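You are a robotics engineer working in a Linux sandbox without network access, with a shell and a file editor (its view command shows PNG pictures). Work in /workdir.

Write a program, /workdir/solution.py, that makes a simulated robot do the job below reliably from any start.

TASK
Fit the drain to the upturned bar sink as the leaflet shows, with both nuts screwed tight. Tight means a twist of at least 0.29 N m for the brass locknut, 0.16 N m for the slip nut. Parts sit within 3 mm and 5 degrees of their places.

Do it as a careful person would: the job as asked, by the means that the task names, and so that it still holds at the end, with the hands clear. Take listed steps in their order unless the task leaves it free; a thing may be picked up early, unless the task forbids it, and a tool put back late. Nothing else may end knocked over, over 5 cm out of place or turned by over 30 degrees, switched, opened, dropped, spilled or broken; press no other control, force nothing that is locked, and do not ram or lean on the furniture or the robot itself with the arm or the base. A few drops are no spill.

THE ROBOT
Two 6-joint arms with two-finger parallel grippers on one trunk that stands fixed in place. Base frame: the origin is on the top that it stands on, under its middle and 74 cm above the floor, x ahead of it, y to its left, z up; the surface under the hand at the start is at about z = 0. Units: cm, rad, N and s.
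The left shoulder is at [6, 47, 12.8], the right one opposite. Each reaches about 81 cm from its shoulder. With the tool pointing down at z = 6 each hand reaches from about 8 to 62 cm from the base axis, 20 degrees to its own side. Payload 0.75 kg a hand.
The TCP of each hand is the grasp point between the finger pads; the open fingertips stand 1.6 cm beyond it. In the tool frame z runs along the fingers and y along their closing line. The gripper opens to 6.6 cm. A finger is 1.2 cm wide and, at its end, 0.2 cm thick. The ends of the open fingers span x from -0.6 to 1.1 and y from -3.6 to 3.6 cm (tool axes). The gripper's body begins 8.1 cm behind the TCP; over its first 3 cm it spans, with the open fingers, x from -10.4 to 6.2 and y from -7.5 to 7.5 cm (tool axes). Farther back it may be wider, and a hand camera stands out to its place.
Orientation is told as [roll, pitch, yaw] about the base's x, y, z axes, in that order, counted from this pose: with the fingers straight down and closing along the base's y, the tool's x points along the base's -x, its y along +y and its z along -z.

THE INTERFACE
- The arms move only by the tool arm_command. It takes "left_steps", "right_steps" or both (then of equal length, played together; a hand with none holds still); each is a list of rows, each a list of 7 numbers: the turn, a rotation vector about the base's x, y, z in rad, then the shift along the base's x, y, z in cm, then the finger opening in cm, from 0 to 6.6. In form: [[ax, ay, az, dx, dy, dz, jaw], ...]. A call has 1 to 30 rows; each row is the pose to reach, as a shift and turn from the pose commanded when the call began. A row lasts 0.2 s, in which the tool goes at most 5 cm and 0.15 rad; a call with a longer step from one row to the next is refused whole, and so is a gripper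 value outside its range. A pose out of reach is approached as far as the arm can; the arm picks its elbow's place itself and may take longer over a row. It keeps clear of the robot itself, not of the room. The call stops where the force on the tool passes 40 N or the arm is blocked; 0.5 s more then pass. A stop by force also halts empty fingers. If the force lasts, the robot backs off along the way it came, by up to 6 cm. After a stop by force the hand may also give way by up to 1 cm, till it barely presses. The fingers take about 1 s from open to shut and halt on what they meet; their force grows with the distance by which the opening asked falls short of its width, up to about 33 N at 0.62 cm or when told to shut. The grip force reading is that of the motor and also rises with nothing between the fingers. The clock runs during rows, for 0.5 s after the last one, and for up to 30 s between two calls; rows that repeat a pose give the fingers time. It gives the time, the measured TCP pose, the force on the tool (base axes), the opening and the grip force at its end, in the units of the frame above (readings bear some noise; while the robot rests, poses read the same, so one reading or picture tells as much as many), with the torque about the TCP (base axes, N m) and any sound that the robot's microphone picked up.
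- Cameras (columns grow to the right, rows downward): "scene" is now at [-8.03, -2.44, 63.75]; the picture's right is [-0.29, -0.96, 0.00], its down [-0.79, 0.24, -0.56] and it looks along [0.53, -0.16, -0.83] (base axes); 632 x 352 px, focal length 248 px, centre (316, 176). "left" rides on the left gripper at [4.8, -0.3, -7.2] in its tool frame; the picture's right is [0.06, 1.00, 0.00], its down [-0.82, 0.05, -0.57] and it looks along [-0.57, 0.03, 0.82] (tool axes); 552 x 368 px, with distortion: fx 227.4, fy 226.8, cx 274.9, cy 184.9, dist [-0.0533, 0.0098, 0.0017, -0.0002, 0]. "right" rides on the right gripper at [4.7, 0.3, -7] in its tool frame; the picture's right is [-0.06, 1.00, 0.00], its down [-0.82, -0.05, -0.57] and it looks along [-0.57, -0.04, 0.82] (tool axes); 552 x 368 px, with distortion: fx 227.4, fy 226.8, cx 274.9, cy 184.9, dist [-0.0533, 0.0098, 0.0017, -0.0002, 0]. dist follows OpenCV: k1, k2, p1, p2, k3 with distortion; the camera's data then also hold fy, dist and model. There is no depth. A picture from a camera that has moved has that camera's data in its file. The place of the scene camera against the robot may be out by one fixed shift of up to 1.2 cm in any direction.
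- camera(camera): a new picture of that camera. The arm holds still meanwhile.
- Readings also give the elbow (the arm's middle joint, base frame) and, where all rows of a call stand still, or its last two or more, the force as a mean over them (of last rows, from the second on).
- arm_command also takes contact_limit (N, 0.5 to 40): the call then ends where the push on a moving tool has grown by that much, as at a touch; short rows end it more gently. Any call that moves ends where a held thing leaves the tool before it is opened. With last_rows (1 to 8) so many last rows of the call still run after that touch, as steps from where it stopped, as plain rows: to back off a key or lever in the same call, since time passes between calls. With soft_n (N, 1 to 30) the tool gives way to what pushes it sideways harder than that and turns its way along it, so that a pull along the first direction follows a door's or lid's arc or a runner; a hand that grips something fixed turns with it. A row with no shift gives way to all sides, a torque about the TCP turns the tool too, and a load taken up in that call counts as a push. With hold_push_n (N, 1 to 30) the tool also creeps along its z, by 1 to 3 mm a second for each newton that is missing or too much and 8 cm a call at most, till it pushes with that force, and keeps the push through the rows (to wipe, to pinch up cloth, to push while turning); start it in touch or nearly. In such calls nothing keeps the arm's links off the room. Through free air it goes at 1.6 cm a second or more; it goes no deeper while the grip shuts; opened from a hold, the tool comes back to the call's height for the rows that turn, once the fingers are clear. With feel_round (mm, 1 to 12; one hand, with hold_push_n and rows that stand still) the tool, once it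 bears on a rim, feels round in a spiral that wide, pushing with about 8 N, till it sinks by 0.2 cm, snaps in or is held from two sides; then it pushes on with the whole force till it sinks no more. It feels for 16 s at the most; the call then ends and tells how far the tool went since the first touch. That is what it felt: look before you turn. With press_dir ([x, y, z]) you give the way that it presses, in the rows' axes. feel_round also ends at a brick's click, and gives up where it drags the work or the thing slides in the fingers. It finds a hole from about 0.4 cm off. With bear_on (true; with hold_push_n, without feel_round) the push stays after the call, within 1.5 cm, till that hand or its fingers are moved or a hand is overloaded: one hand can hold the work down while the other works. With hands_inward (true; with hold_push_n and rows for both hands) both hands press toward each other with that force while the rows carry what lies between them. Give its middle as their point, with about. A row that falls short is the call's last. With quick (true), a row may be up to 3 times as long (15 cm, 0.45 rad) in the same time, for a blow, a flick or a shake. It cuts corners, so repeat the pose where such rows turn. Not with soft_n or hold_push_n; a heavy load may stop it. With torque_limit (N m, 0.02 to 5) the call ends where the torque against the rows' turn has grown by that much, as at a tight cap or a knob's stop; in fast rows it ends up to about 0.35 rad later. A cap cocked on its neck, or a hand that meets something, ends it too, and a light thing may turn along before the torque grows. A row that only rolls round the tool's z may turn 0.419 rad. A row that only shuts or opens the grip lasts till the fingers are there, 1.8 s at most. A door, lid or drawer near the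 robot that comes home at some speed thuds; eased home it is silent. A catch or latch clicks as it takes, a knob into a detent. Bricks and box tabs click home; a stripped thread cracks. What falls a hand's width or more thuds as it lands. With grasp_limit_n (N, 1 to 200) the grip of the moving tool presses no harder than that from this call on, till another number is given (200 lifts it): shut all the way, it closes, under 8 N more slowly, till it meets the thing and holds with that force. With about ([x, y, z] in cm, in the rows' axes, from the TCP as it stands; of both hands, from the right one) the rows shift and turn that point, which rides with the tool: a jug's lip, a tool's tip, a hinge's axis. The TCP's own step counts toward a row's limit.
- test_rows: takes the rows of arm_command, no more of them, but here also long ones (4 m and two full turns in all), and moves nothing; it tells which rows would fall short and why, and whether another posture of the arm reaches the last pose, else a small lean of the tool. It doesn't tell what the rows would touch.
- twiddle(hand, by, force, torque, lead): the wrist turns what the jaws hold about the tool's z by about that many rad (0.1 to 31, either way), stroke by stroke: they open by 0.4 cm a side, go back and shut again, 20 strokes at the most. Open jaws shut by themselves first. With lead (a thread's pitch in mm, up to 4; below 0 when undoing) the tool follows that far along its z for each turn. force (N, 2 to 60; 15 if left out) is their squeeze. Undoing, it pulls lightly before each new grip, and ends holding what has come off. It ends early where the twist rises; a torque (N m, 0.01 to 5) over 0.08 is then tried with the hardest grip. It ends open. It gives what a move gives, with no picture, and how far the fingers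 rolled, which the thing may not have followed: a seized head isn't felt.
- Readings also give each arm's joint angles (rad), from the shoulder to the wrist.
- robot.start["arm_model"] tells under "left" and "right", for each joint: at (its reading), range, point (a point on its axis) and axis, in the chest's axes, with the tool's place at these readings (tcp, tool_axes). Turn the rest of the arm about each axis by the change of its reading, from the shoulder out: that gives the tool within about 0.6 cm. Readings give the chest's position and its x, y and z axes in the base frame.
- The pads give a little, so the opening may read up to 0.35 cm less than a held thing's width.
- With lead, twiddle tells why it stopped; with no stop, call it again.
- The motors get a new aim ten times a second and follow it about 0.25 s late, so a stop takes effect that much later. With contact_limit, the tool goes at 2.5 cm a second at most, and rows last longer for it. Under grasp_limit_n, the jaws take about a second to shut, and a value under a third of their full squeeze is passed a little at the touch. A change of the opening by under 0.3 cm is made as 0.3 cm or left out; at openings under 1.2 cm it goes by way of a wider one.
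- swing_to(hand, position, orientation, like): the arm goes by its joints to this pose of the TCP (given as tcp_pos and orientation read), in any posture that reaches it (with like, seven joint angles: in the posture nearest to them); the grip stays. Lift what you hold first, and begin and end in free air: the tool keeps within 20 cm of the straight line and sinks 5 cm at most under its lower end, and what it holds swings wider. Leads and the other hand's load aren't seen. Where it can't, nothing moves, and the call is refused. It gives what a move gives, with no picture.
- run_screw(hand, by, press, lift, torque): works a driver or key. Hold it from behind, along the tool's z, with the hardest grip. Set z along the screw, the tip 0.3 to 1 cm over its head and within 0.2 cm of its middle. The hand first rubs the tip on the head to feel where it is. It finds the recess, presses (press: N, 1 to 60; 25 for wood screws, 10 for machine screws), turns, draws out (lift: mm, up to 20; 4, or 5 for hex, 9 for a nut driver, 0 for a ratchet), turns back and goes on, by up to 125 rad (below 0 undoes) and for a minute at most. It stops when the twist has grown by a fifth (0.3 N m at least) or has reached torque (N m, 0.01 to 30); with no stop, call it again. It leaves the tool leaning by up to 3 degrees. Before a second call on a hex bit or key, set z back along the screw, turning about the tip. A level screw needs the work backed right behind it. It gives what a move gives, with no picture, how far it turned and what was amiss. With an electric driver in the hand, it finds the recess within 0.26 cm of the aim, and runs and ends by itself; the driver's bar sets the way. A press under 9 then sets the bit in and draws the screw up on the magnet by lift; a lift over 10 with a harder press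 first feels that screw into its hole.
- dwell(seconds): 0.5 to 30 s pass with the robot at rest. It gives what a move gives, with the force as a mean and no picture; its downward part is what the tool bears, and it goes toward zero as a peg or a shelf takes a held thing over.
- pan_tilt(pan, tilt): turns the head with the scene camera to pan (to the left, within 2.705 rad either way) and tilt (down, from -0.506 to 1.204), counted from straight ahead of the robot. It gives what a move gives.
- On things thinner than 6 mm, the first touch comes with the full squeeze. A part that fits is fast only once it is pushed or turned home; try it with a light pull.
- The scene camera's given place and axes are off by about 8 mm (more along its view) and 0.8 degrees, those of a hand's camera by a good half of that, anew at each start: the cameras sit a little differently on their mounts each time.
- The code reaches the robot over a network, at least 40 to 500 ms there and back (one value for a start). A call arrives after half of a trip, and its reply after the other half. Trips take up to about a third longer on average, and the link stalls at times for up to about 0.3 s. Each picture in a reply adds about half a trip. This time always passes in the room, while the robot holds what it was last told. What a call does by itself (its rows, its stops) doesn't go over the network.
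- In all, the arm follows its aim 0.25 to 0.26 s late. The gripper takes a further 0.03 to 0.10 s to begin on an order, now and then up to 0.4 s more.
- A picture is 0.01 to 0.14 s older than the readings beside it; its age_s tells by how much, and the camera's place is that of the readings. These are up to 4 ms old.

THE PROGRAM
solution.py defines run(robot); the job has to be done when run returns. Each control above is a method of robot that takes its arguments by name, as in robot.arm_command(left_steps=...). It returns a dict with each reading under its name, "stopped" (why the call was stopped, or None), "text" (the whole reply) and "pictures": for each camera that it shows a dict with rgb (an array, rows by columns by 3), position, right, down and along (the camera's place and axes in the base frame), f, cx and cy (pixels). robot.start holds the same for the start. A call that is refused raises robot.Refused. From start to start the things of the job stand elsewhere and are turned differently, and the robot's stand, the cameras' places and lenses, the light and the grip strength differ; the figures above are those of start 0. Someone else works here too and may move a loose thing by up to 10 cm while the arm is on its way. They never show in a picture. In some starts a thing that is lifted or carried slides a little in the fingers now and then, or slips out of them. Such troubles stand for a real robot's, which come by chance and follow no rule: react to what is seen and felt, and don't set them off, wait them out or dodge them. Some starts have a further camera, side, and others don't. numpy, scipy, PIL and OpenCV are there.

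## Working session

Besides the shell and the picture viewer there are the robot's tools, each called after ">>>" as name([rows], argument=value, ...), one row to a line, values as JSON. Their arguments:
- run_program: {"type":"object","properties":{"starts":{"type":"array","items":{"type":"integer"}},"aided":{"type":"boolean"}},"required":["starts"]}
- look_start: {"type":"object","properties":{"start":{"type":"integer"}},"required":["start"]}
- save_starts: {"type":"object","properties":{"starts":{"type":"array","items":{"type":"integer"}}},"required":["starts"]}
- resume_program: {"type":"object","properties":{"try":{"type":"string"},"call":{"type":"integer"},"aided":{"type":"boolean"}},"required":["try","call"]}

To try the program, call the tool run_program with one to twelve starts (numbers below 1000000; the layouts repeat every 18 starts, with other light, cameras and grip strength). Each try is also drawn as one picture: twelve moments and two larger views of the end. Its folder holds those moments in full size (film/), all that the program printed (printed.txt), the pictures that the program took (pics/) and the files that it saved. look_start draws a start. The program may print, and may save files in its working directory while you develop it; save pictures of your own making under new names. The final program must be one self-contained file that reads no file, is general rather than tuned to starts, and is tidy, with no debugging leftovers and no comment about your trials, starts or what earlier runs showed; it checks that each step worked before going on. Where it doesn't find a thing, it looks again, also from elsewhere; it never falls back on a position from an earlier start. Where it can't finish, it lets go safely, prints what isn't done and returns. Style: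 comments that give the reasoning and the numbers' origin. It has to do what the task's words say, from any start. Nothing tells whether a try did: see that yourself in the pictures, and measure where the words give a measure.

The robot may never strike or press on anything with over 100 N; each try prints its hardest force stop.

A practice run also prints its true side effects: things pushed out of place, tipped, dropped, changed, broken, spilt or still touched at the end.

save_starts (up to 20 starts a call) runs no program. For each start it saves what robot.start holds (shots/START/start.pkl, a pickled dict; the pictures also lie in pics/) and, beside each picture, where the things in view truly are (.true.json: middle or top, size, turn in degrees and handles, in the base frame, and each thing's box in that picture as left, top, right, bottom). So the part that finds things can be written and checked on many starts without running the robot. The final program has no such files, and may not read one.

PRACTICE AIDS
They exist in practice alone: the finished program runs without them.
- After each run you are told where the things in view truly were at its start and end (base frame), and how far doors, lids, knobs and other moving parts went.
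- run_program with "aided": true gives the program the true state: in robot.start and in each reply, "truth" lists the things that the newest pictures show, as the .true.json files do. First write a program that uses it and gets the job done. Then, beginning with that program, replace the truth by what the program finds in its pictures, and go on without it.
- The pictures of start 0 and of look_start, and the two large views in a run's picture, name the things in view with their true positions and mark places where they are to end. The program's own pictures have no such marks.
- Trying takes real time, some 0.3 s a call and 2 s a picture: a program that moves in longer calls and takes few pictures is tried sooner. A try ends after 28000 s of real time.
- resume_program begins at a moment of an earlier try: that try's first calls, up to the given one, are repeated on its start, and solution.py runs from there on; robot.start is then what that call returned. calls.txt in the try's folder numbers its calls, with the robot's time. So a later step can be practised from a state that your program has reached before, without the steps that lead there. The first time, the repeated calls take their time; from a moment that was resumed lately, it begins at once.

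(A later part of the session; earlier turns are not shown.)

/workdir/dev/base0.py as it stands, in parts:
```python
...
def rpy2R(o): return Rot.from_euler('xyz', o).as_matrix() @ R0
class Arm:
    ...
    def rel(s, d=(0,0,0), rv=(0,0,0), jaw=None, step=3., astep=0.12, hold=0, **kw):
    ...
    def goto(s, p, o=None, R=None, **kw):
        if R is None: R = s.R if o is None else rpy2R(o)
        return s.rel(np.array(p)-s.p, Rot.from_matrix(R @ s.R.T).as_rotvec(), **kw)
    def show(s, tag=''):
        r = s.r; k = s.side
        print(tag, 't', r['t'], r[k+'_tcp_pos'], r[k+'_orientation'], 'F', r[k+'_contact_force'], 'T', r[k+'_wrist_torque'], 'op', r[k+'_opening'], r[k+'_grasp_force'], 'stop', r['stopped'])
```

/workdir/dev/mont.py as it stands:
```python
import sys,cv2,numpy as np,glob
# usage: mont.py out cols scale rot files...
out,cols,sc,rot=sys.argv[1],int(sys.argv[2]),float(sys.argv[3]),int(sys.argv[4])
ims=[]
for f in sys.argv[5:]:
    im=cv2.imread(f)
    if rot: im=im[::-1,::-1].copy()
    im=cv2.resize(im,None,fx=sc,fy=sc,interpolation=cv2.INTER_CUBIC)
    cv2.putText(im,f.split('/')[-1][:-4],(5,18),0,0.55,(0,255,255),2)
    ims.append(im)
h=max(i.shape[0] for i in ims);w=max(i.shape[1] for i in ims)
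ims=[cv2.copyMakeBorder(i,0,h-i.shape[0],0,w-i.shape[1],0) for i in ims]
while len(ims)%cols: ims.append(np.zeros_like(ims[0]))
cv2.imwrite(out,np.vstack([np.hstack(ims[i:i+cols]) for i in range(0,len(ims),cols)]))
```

View /workdir/tmp/m.png

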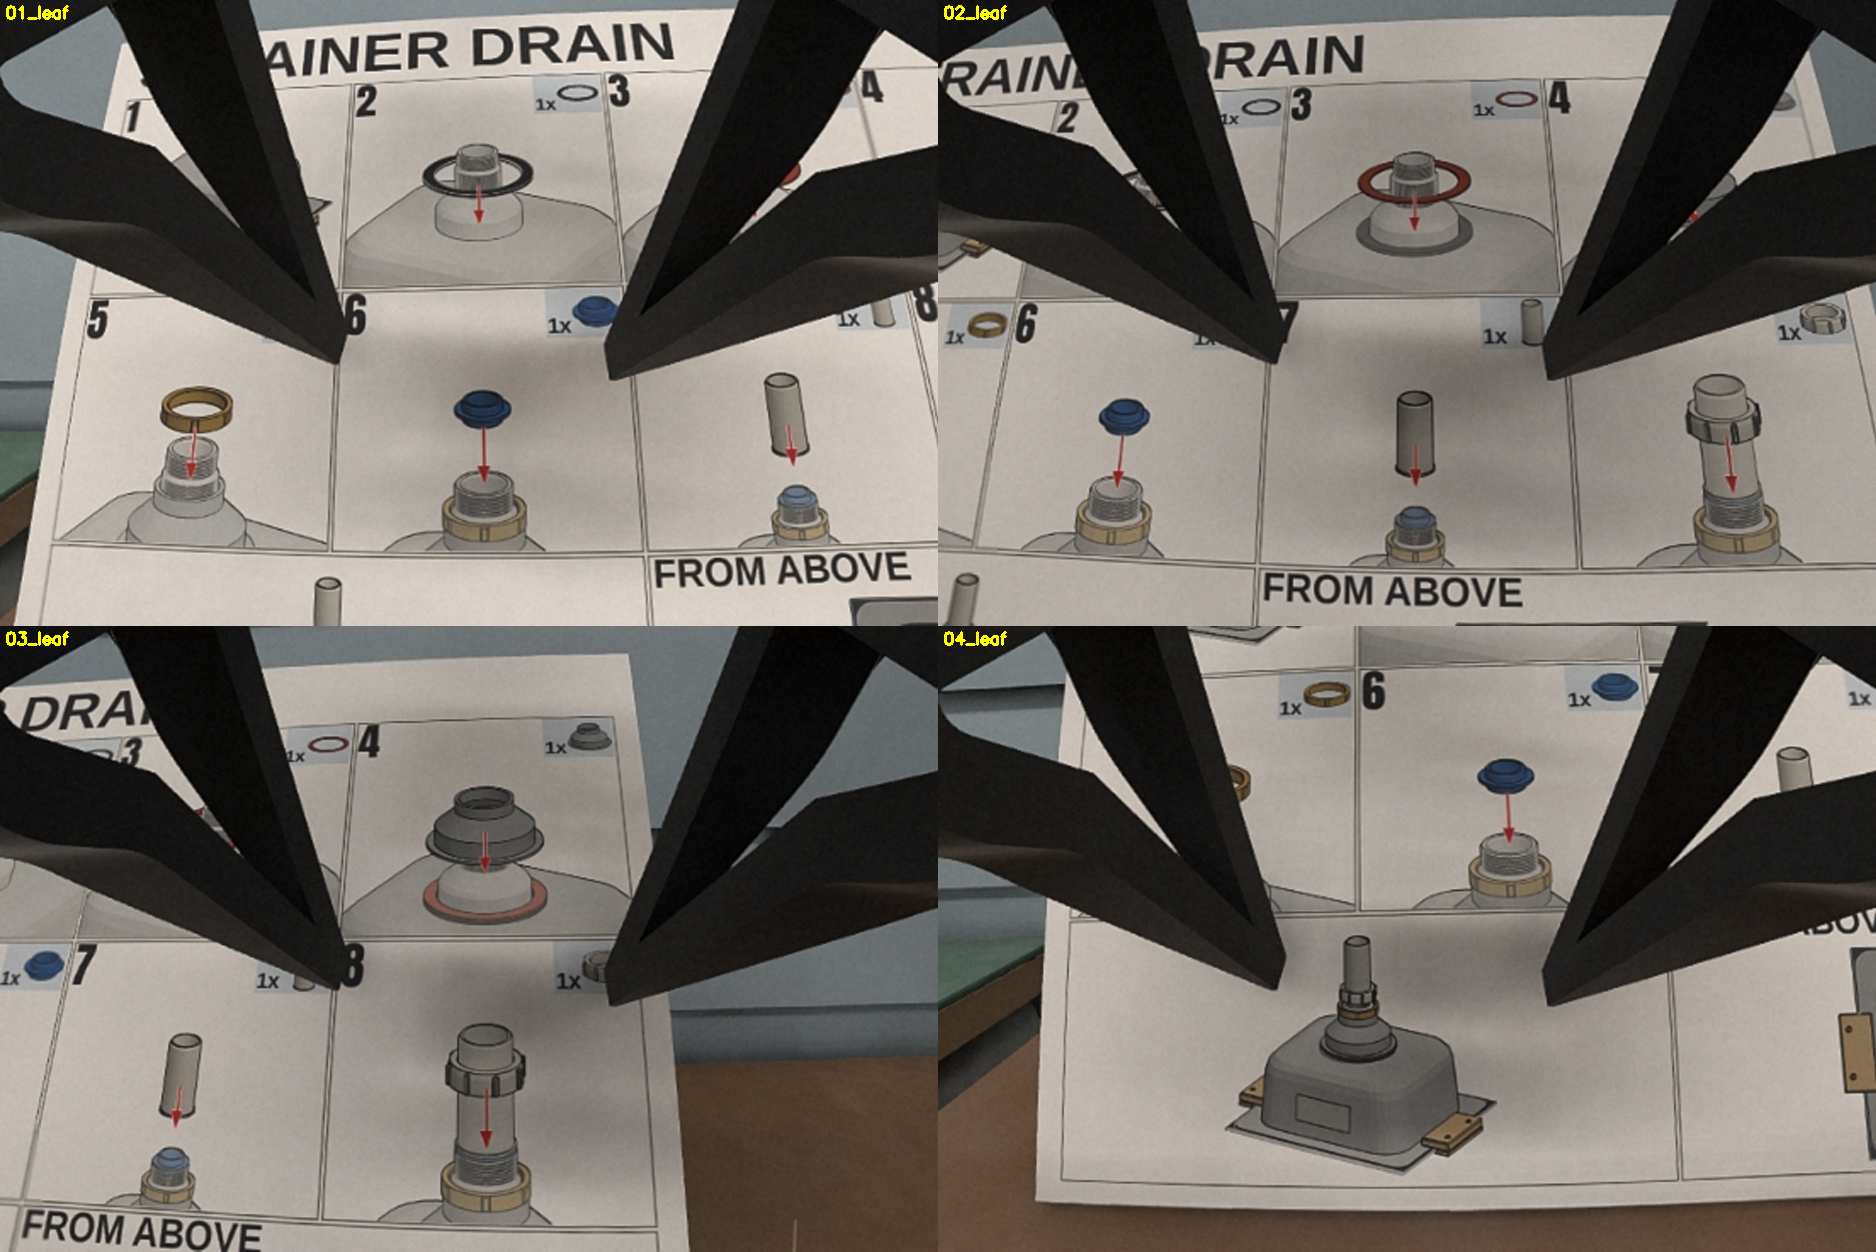

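View /workdir/tmp/m2.png

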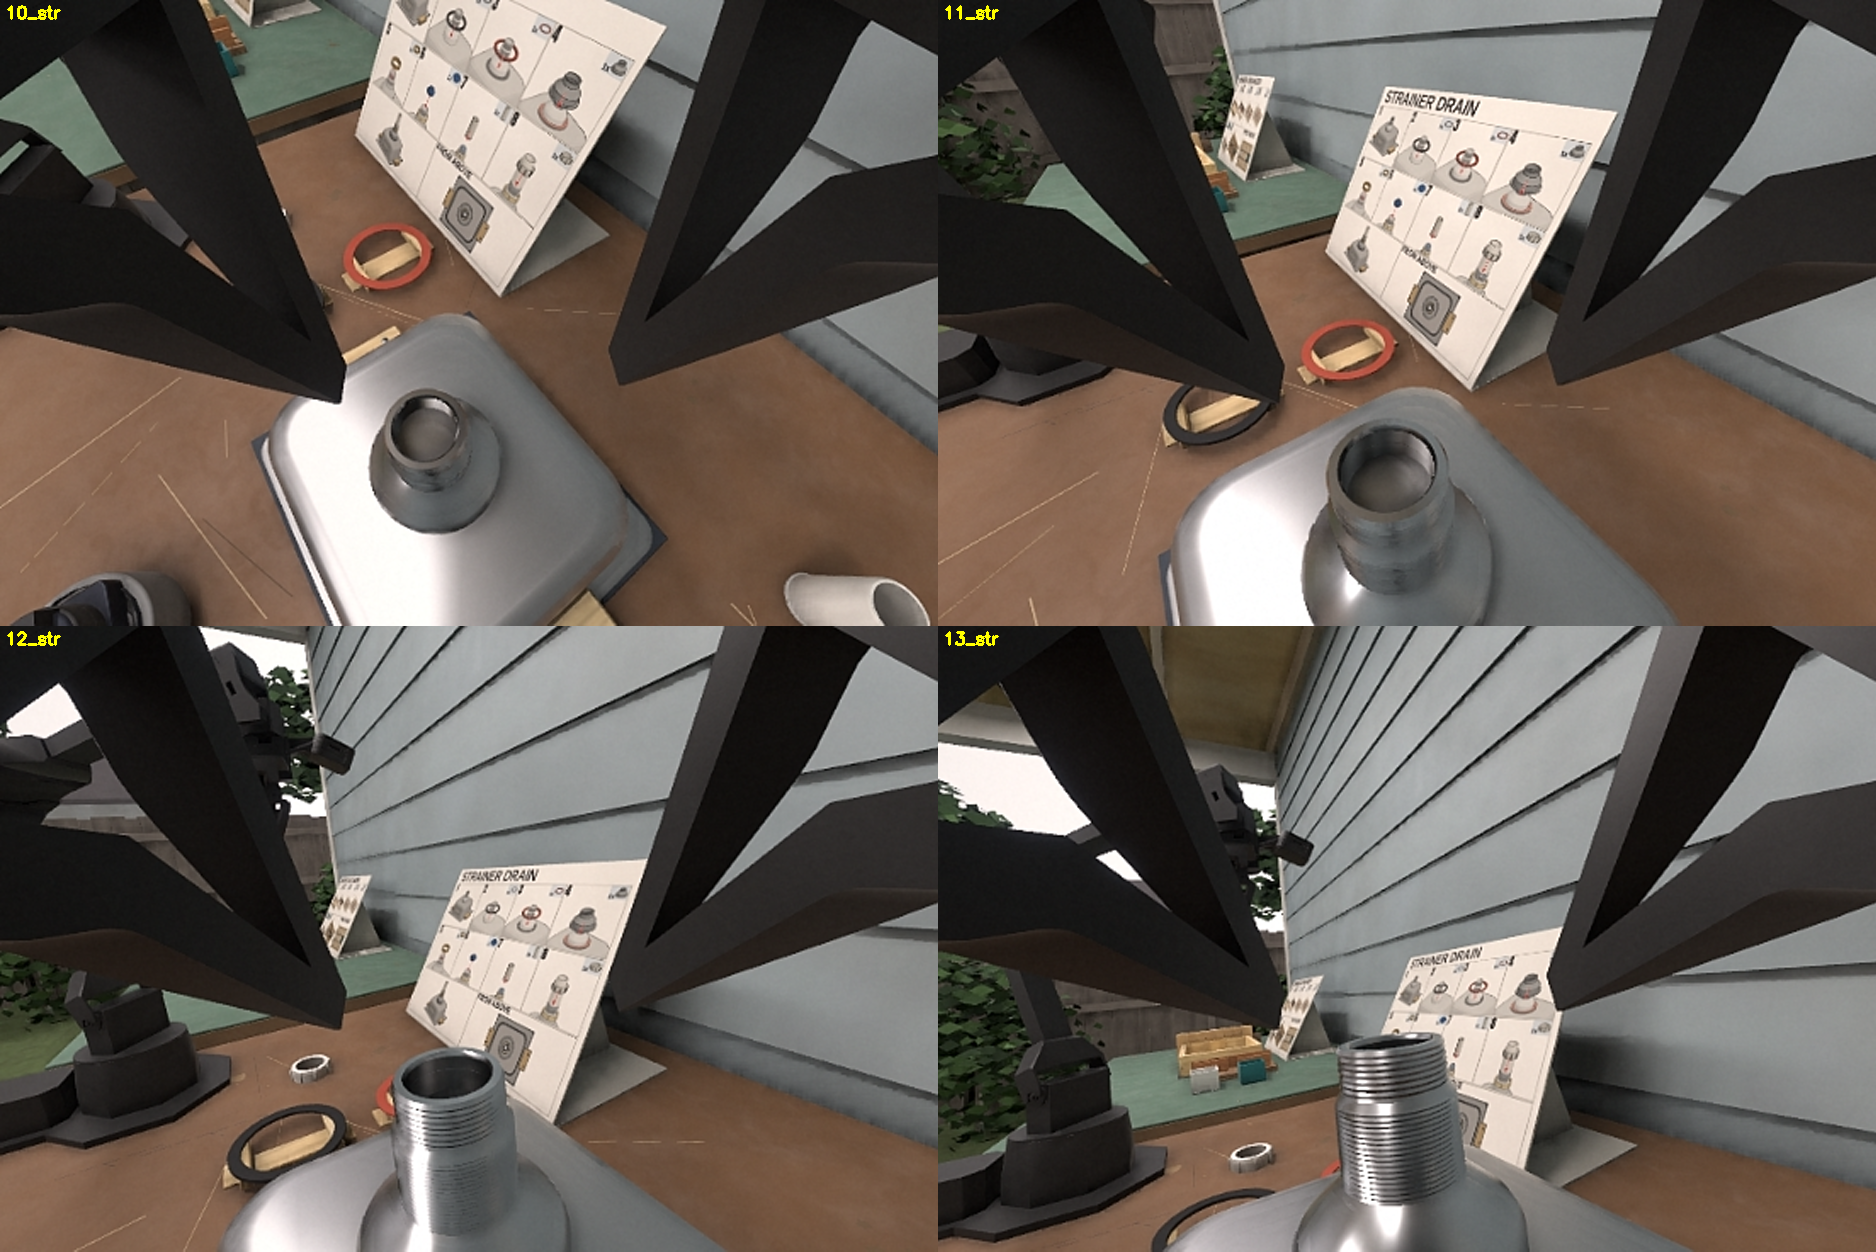

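View /workdir/tmp/m3.png

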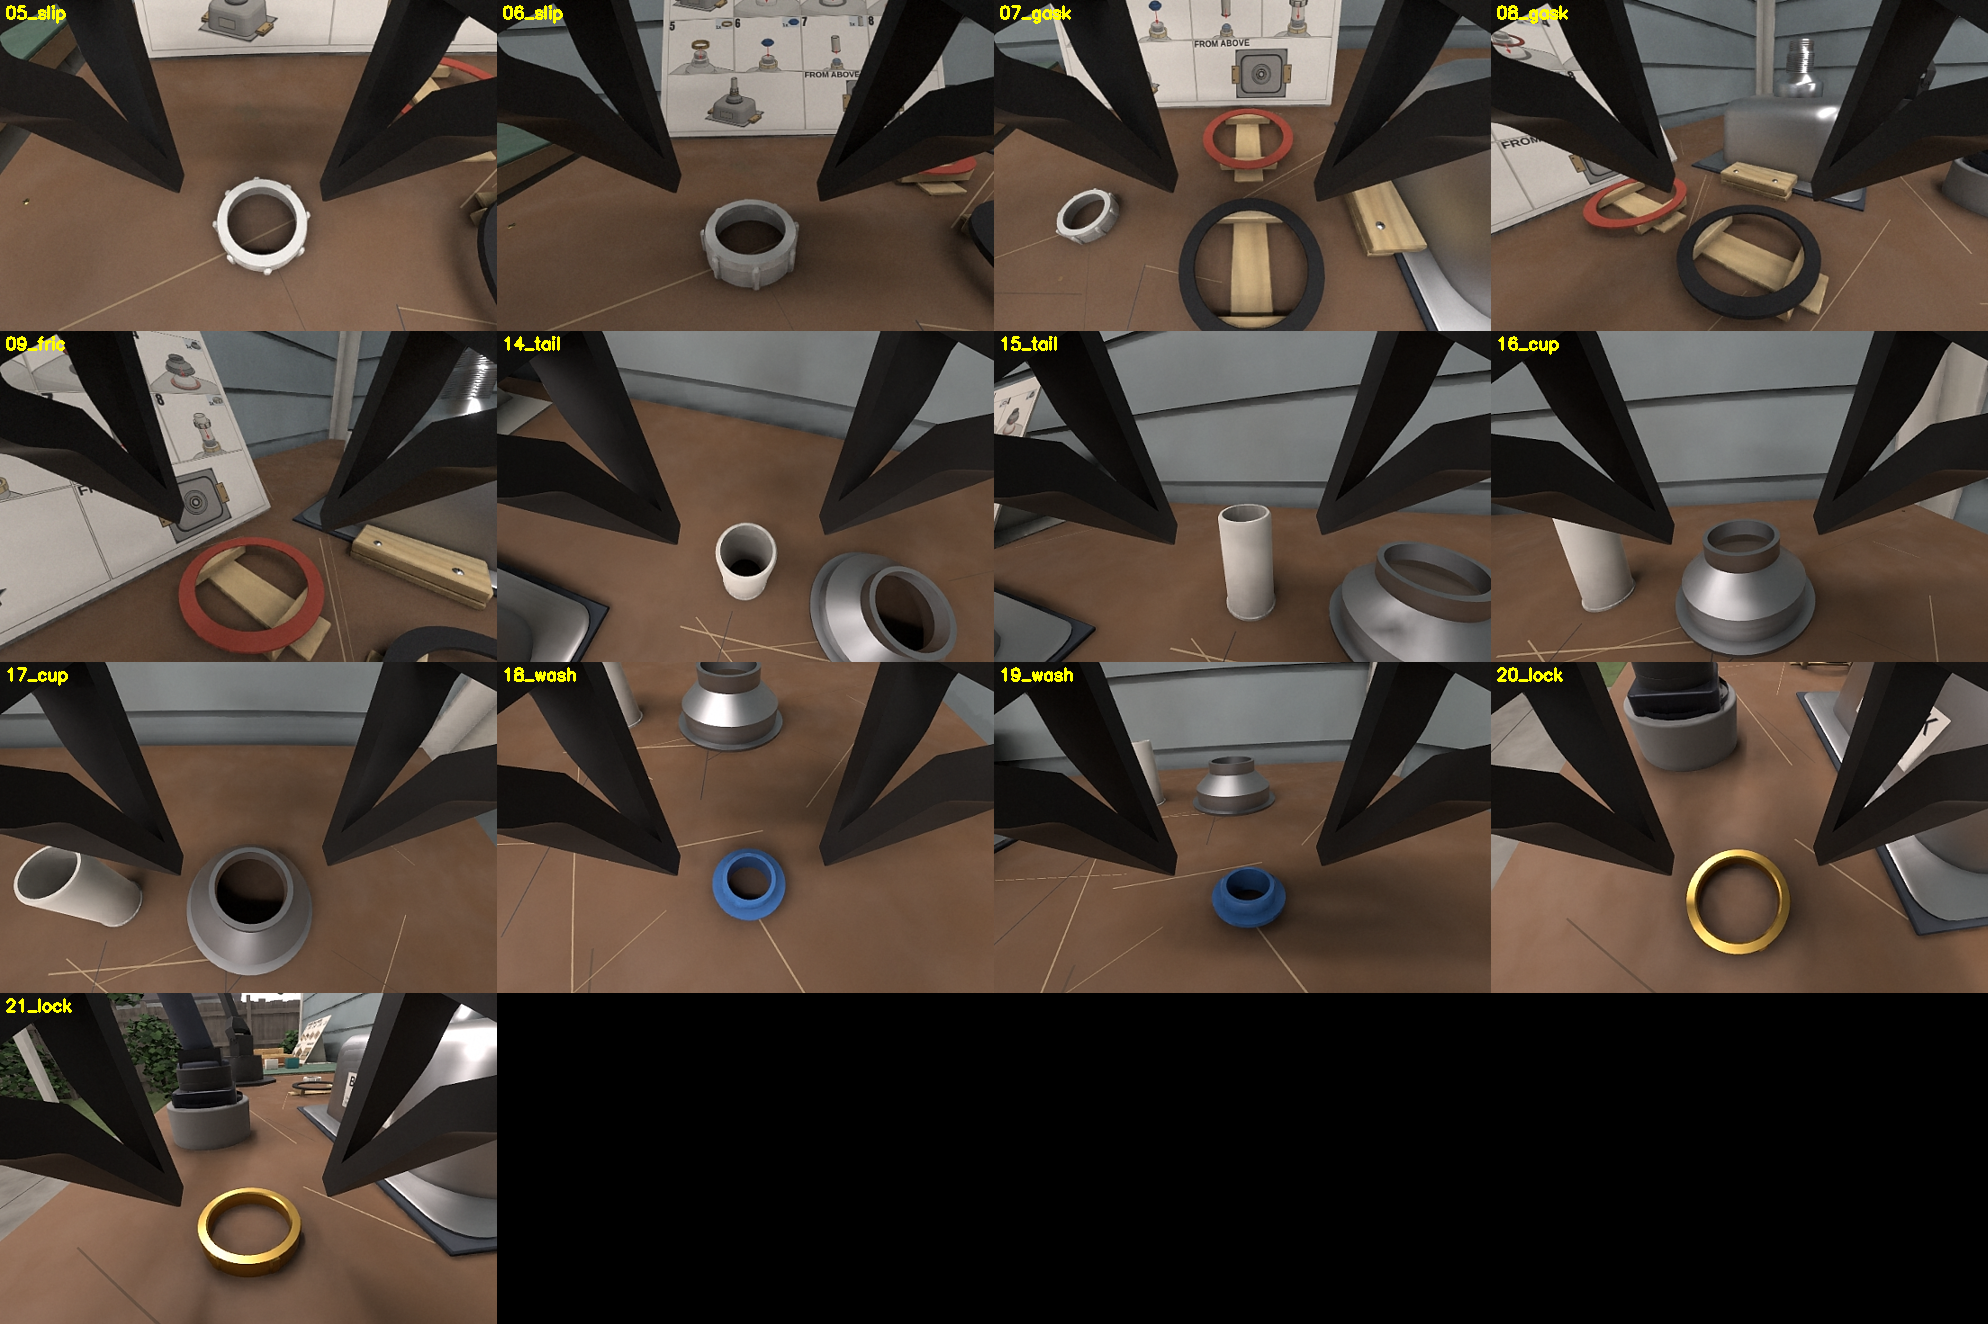

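```bash
cd /workdir; cat > dev/e3.py <<'EOF'
LOG=[]
def snap(robot, A, tag):
    r=robot.camera(camera=A.side)
    LOG.append(dict(tag=tag, side=A.side, pic=r['pictures'][A.side], truth=r.get('truth'), r={k:v for k,v in A.r.items() if k!='pictures'}))
    cv2.imwrite(f'{len(LOG):02d}_{tag}.png', r['pictures'][A.side]['rgb'][:,:,::-1])
def look(robot, A, target, dist, elev, az, tag, v=0.0, roll=0):
    d=np.array([np.cos(elev)*np.cos(az),np.cos(elev)*np.sin(az),-np.sin(elev)])
    cam=np.array(target)-dist*d
    pitch=-(np.pi/2-(elev-v)-0.607)
    R=rpy2R([roll,pitch,az])
    p=cam-R@np.array([4.75,0,-7.1])
    A.goto(p,R=R); snap(robot,A,tag)
def run(robot):
    L = Arm(robot, 'left'); Rr = Arm(robot, 'right')
    T={t['name']:np.array(t['centre']) for t in robot.start['truth']}
    print(T)
    G=T['rubber gasket']; S=G+[7.5,-27.5,0]; S[2]=19
    L.goto([30,40,33],[0,0,0]); Rr.goto([30,-35,33],[0,0,0])
    # fingers
    for A in (L,Rr):
        A.goto([28,A.p[1],33],[0,-0.7,0])
        for j in (6.6,5.0,3.5,2.0,0.0):
            A.rel(jaw=j,hold=3); A.show('jaw'); snap(robot,A,'fing')
        A.rel(jaw=6.6)
        A.goto([28,A.p[1],33],[0,0,0])
    C=G+[7.5,0,0]
    for yaw in (0,-0.8,-1.6,-2.4,-1.6,-0.8,0,0.8,1.6):
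        if yaw==0: L.goto(C+[0,3,22],[0,0,yaw])
        else: L.rel(rv=L.R[:,2]*-(yaw-last))
        last=yaw
        snap(robot,L,'roll')
    for d in ([0,0,-6],[0,0,0],[4,0,0],[-4,0,0],[-4,8,0],[0,-4,0]):
        L.goto(C+[0,3,20]+d,[0,0,-1.2]); snap(robot,L,'shift')
    for o in ([0.15,0,-1.2],[-0.15,0,-1.2],[0,0.15,-1.2],[0,-0.3,-1.2]):
        L.goto(C+[0,3,20],o); snap(robot,L,'tilt')
    L.goto([22,25,35],[0,0,-1.0])
    for el,az,di in ((1.4,-1.1,18),(1.1,-1.1,16),(0.7,-1.1,18),(0.3,-1.1,19),(0.3,-1.6,19),(1.0,-1.6,19),(1.3,-0.3,17),(1.3,-2.0,25)):
        look(robot,L,S,di,el,az,'strL',0.3)
    L.goto([22,35,35],[0,0,0])
    Rr.goto([22,-25,35],[0,0,1.0])
    for el,az,di in ((1.4,1.1,18),(1.1,1.1,16),(0.7,1.1,18),(0.3,1.1,19),(0.3,1.6,19),(1.0,1.6,19),(1.3,0.3,17),(1.3,2.0,25)):
        look(robot,Rr,S,di,el,az,'strR',0.3)
    C=np.array([30,-30,0.])
    for yaw in (0,0.8,1.6,2.4,1.6,0,-0.8,-1.6):
        if yaw==0: Rr.goto(C+[0,0,27],[0,0.3,yaw]) if False else Rr.goto(C+[0,0,27],[0,0,yaw])
        else: Rr.rel(rv=Rr.R[:,2]*-(yaw-last))
        last=yaw
        snap(robot,Rr,'roll')
    for d in ([-10,0,0],[-10,-10,-5],[5,-10,-5],[10,5,0],[-15,10,0]):
        Rr.goto(C+[0,0,25]+d,[0,0,0]); snap(robot,Rr,'shift')
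    pickle.dump(dict(log=LOG,start=robot.start),open('log.pkl','wb'))
EOF
cat dev/base0.py dev/e3.py > solution.py
```

```text
(no output)
```

>>> run_program(starts=[1,14], aided=true)

```text
start 1: the program ran to its end; ended at 134 s after 127 calls; force stops 0; side effects: none; picture: runs/005_start1/film.png
truly, at the start (base frame, cm): rubber gasket middle [17.0, 27.5, 1.8], turned -90.0 degrees; friction ring middle [32.0, 27.5, 1.7], turned -90.0 degrees; pressure cup middle [40.9, -19.6, 2.6], turned -43.0 degrees; sealing washer middle [11.9, -22.0, 0.8], turned -1.0 degrees; flanged tailpiece middle [45.2, -35.7, 4.0], turned 119.0 degrees; brass locknut middle [23.3, -27.5, 0.6], turned 9.0 degrees; slip nut middle [24.4, 45.3, 0.8], turned 133.0 degrees; drain leaflet middle [50.3, 24.1, 13.3], turned -94.0 degrees
truly, at the end (base frame, cm): rubber gasket middle [17.0, 27.5, 1.8], turned -90.0 degrees; friction ring middle [32.0, 27.5, 1.7], turned -90.0 degrees; pressure cup middle [40.9, -19.6, 2.6], turned -43.0 degrees; sealing washer middle [11.9, -22.0, 0.8], turned -1.0 degrees; flanged tailpiece middle [45.2, -35.7, 4.0], turned 119.0 degrees; brass locknut middle [23.3, -27.5, 0.6], turned 9.0 degrees; slip nut middle [24.4, 45.3, 0.8], turned 133.0 degrees; drain leaflet middle [50.3, 24.1, 13.3], turned -94.0 degrees
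{'rubber gasket': array([17. , 27.5,  1.8]), 'friction ring': array([32. , 27.5,  1.7]), 'pressure cup': array([ 40.9, -19.6,   2.6]), 'sealing washer': array([ 11.9, -22. ,   0.8]), 'flanged tailpiece': array([ 45.2, -35.7,   4. ]), 'brass locknut': array([ 23.3, -27.5,   0.6]), 'slip nut': array([24.4, 45.3,  0.8]), 'drain leaflet': array([50.3, 24.1, 13.3])}
jaw t 6.7 [27.83, 40.08, 33.13] [0.004, -0.705, -0.019] F [0.3, -0.8, 1.9] T [0.03, 0.06, 0.03] op 6.59 0.1 stop None
jaw t 8.4 [27.83, 40.08, 33.1] [0.004, -0.705, -0.019] F [1.5, -0.9, 1.6] T [0.03, -0.01, -0.02] op 5.0 0.1 stop None
jaw t 10.2 [27.84, 40.08, 33.06] [0.004, -0.705, -0.019] F [0.2, 0.1, 0.7] T [0.0, -0.02, -0.05] op 3.5 0.2 stop None
jaw t 12.3 [27.82, 40.06, 33.02] [0.0, -0.702, -0.016] F [-1.2, -1.4, -0.5] T [0.02, 0.02, 0.05] op 2.0 0.1 stop None
jaw t 14.2 [27.89, 40.09, 33.06] [0.002, -0.707, -0.017] F [1.4, 0.1, 1.9] T [0.02, 0.05, -0.05] op 0.0 25.8 stop None
jaw t 20.9 [28.25, -34.99, 33.24] [-0.003, -0.709, 0.005] F [1.0, 0.6, 0.7] T [-0.02, 0.02, 0.05] op 6.59 0.2 stop None
jaw t 22.6 [28.27, -34.99, 33.19] [0.0, -0.711, 0.002] F [0.8, 1.3, 2.1] T [0.0, 0.03, -0.02] op 5.0 0.1 stop None
jaw t 24.4 [28.26, -35.04, 33.26] [0.002, -0.716, 0.002] F [0.2, -0.8, -0.1] T [0.0, -0.04, 0.05] op 3.5 0.1 stop None
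jaw t 26.1 [28.25, -35.03, 33.24] [0.004, -0.716, 0.0] F [0.9, -1.2, 0.9] T [-0.03, -0.08, -0.01] op 2.0 0.1 stop None
jaw t 27.9 [28.25, -35.03, 33.23] [0.004, -0.714, 0.0] F [1.2, 0.8, -0.3] T [-0.04, -0.04, 0.0] op 0.0 25.7 stop None

start 14: the program ran to its end; ended at 177 s after 127 calls; force stops 0; side effects: none; picture: runs/005_start14/film.png
truly, at the start (base frame, cm): rubber gasket middle [22.0, 27.5, 1.8], turned -90.0 degrees; friction ring middle [37.0, 27.5, 1.7], turned -90.0 degrees; pressure cup middle [45.9, -23.2, 2.6], turned 176.0 degrees; sealing washer middle [1.6, -23.5, 0.8], turned -14.0 degrees; flanged tailpiece middle [32.0, -42.4, 4.0], turned 81.0 degrees; brass locknut middle [23.7, -24.7, 0.6], turned 92.0 degrees; slip nut middle [26.2, 46.9, 0.8], turned -48.0 degrees; drain leaflet middle [54.9, 33.7, 13.3], turned -88.0 degrees
truly, at the end (base frame, cm): rubber gasket middle [22.0, 27.5, 1.8], turned -90.0 degrees; friction ring middle [37.0, 27.5, 1.7], turned -90.0 degrees; pressure cup middle [45.9, -23.2, 2.6], turned 176.0 degrees; sealing washer middle [1.6, -23.5, 0.8], turned -14.0 degrees; flanged tailpiece middle [32.0, -42.4, 4.0], turned 81.0 degrees; brass locknut middle [23.7, -24.7, 0.6], turned 92.0 degrees; slip nut middle [26.2, 46.9, 0.8], turned -48.0 degrees; drain leaflet middle [54.9, 33.7, 13.3], turned -88.0 degrees
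{'rubber gasket': array([22. , 27.5,  1.8]), 'friction ring': array([37. , 27.5,  1.7]), 'pressure cup': array([ 45.9, -23.2,   2.6]), 'sealing washer': array([  1.6, -23.5,   0.8]), 'flanged tailpiece': array([ 32. , -42.4,   4. ]), 'brass locknut': array([ 23.7, -24.7,   0.6]), 'slip nut': array([26.2, 46.9,  0.8]), 'drain leaflet': array([54.9, 33.7, 13.3])}
jaw t 8.1 [27.76, 40.35, 32.9] [0.003, -0.697, -0.007] F [2.4, -0.8, 0.4] T [0.05, 0.05, -0.03] op 6.59 0.0 stop None
jaw t 10.6 [27.77, 40.33, 32.88] [0.002, -0.704, -0.002] F [1.3, -0.5, 2.2] T [0.02, 0.04, -0.02] op 5.0 0.1 stop None
jaw t 13.0 [27.73, 40.19, 32.84] [0.0, -0.702, -0.01] F [-0.4, -1.7, 1.8] T [0.02, 0.06, 0.03] op 3.5 0.1 stop None
jaw t 15.4 [27.7, 40.16, 32.79] [-0.004, -0.698, -0.01] F [0.1, -1.6, 0.2] T [0.07, 0.03, 0.09] op 2.0 0.0 stop None
jaw t 17.9 [27.79, 40.33, 32.89] [0.005, -0.707, -0.005] F [1.1, 0.8, 1.0] T [-0.01, -0.01, -0.03] op 0.0 25.4 stop None
jaw t 26.1 [28.17, -34.93, 33.26] [0.0, -0.709, 0.002] F [1.7, 0.4, 2.4] T [-0.03, 0.04, 0.03] op 6.59 0.0 stop None
jaw t 28.6 [28.18, -34.95, 33.24] [-0.002, -0.712, 0.002] F [0.7, 0.8, 0.9] T [-0.05, 0.07, 0.04] op 5.0 0.1 stop None
jaw t 31.0 [28.2, -34.98, 33.23] [-0.003, -0.714, 0.0] F [0.6, 0.7, 1.6] T [-0.02, 0.03, -0.04] op 3.5 0.0 stop None
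jaw t 33.5 [28.17, -34.95, 33.16] [-0.002, -0.712, 0.0] F [1.4, -0.5, 2.6] T [-0.06, 0.04, 0.07] op 2.0 0.1 stop None
jaw t 36.1 [28.14, -34.94, 33.21] [0.003, -0.716, -0.002] F [-0.6, 1.2, 1.1] T [0.01, -0.03, -0.01] op 0.0 25.8 stop None
```

```bash
cd /workdir; cd runs/005_start1; python3 ../../dev/mont.py ../../tmp/m.png 5 0.7 0 0[1-9]_*.png 10_*.png; python3 ../../dev/mont.py ../../tmp/m2.png 4 0.85 1 *_str*.png; python3 ../../dev/mont.py ../../tmp/m3.png 1 3 0 01_fing.png
```

```text
(no output)
```

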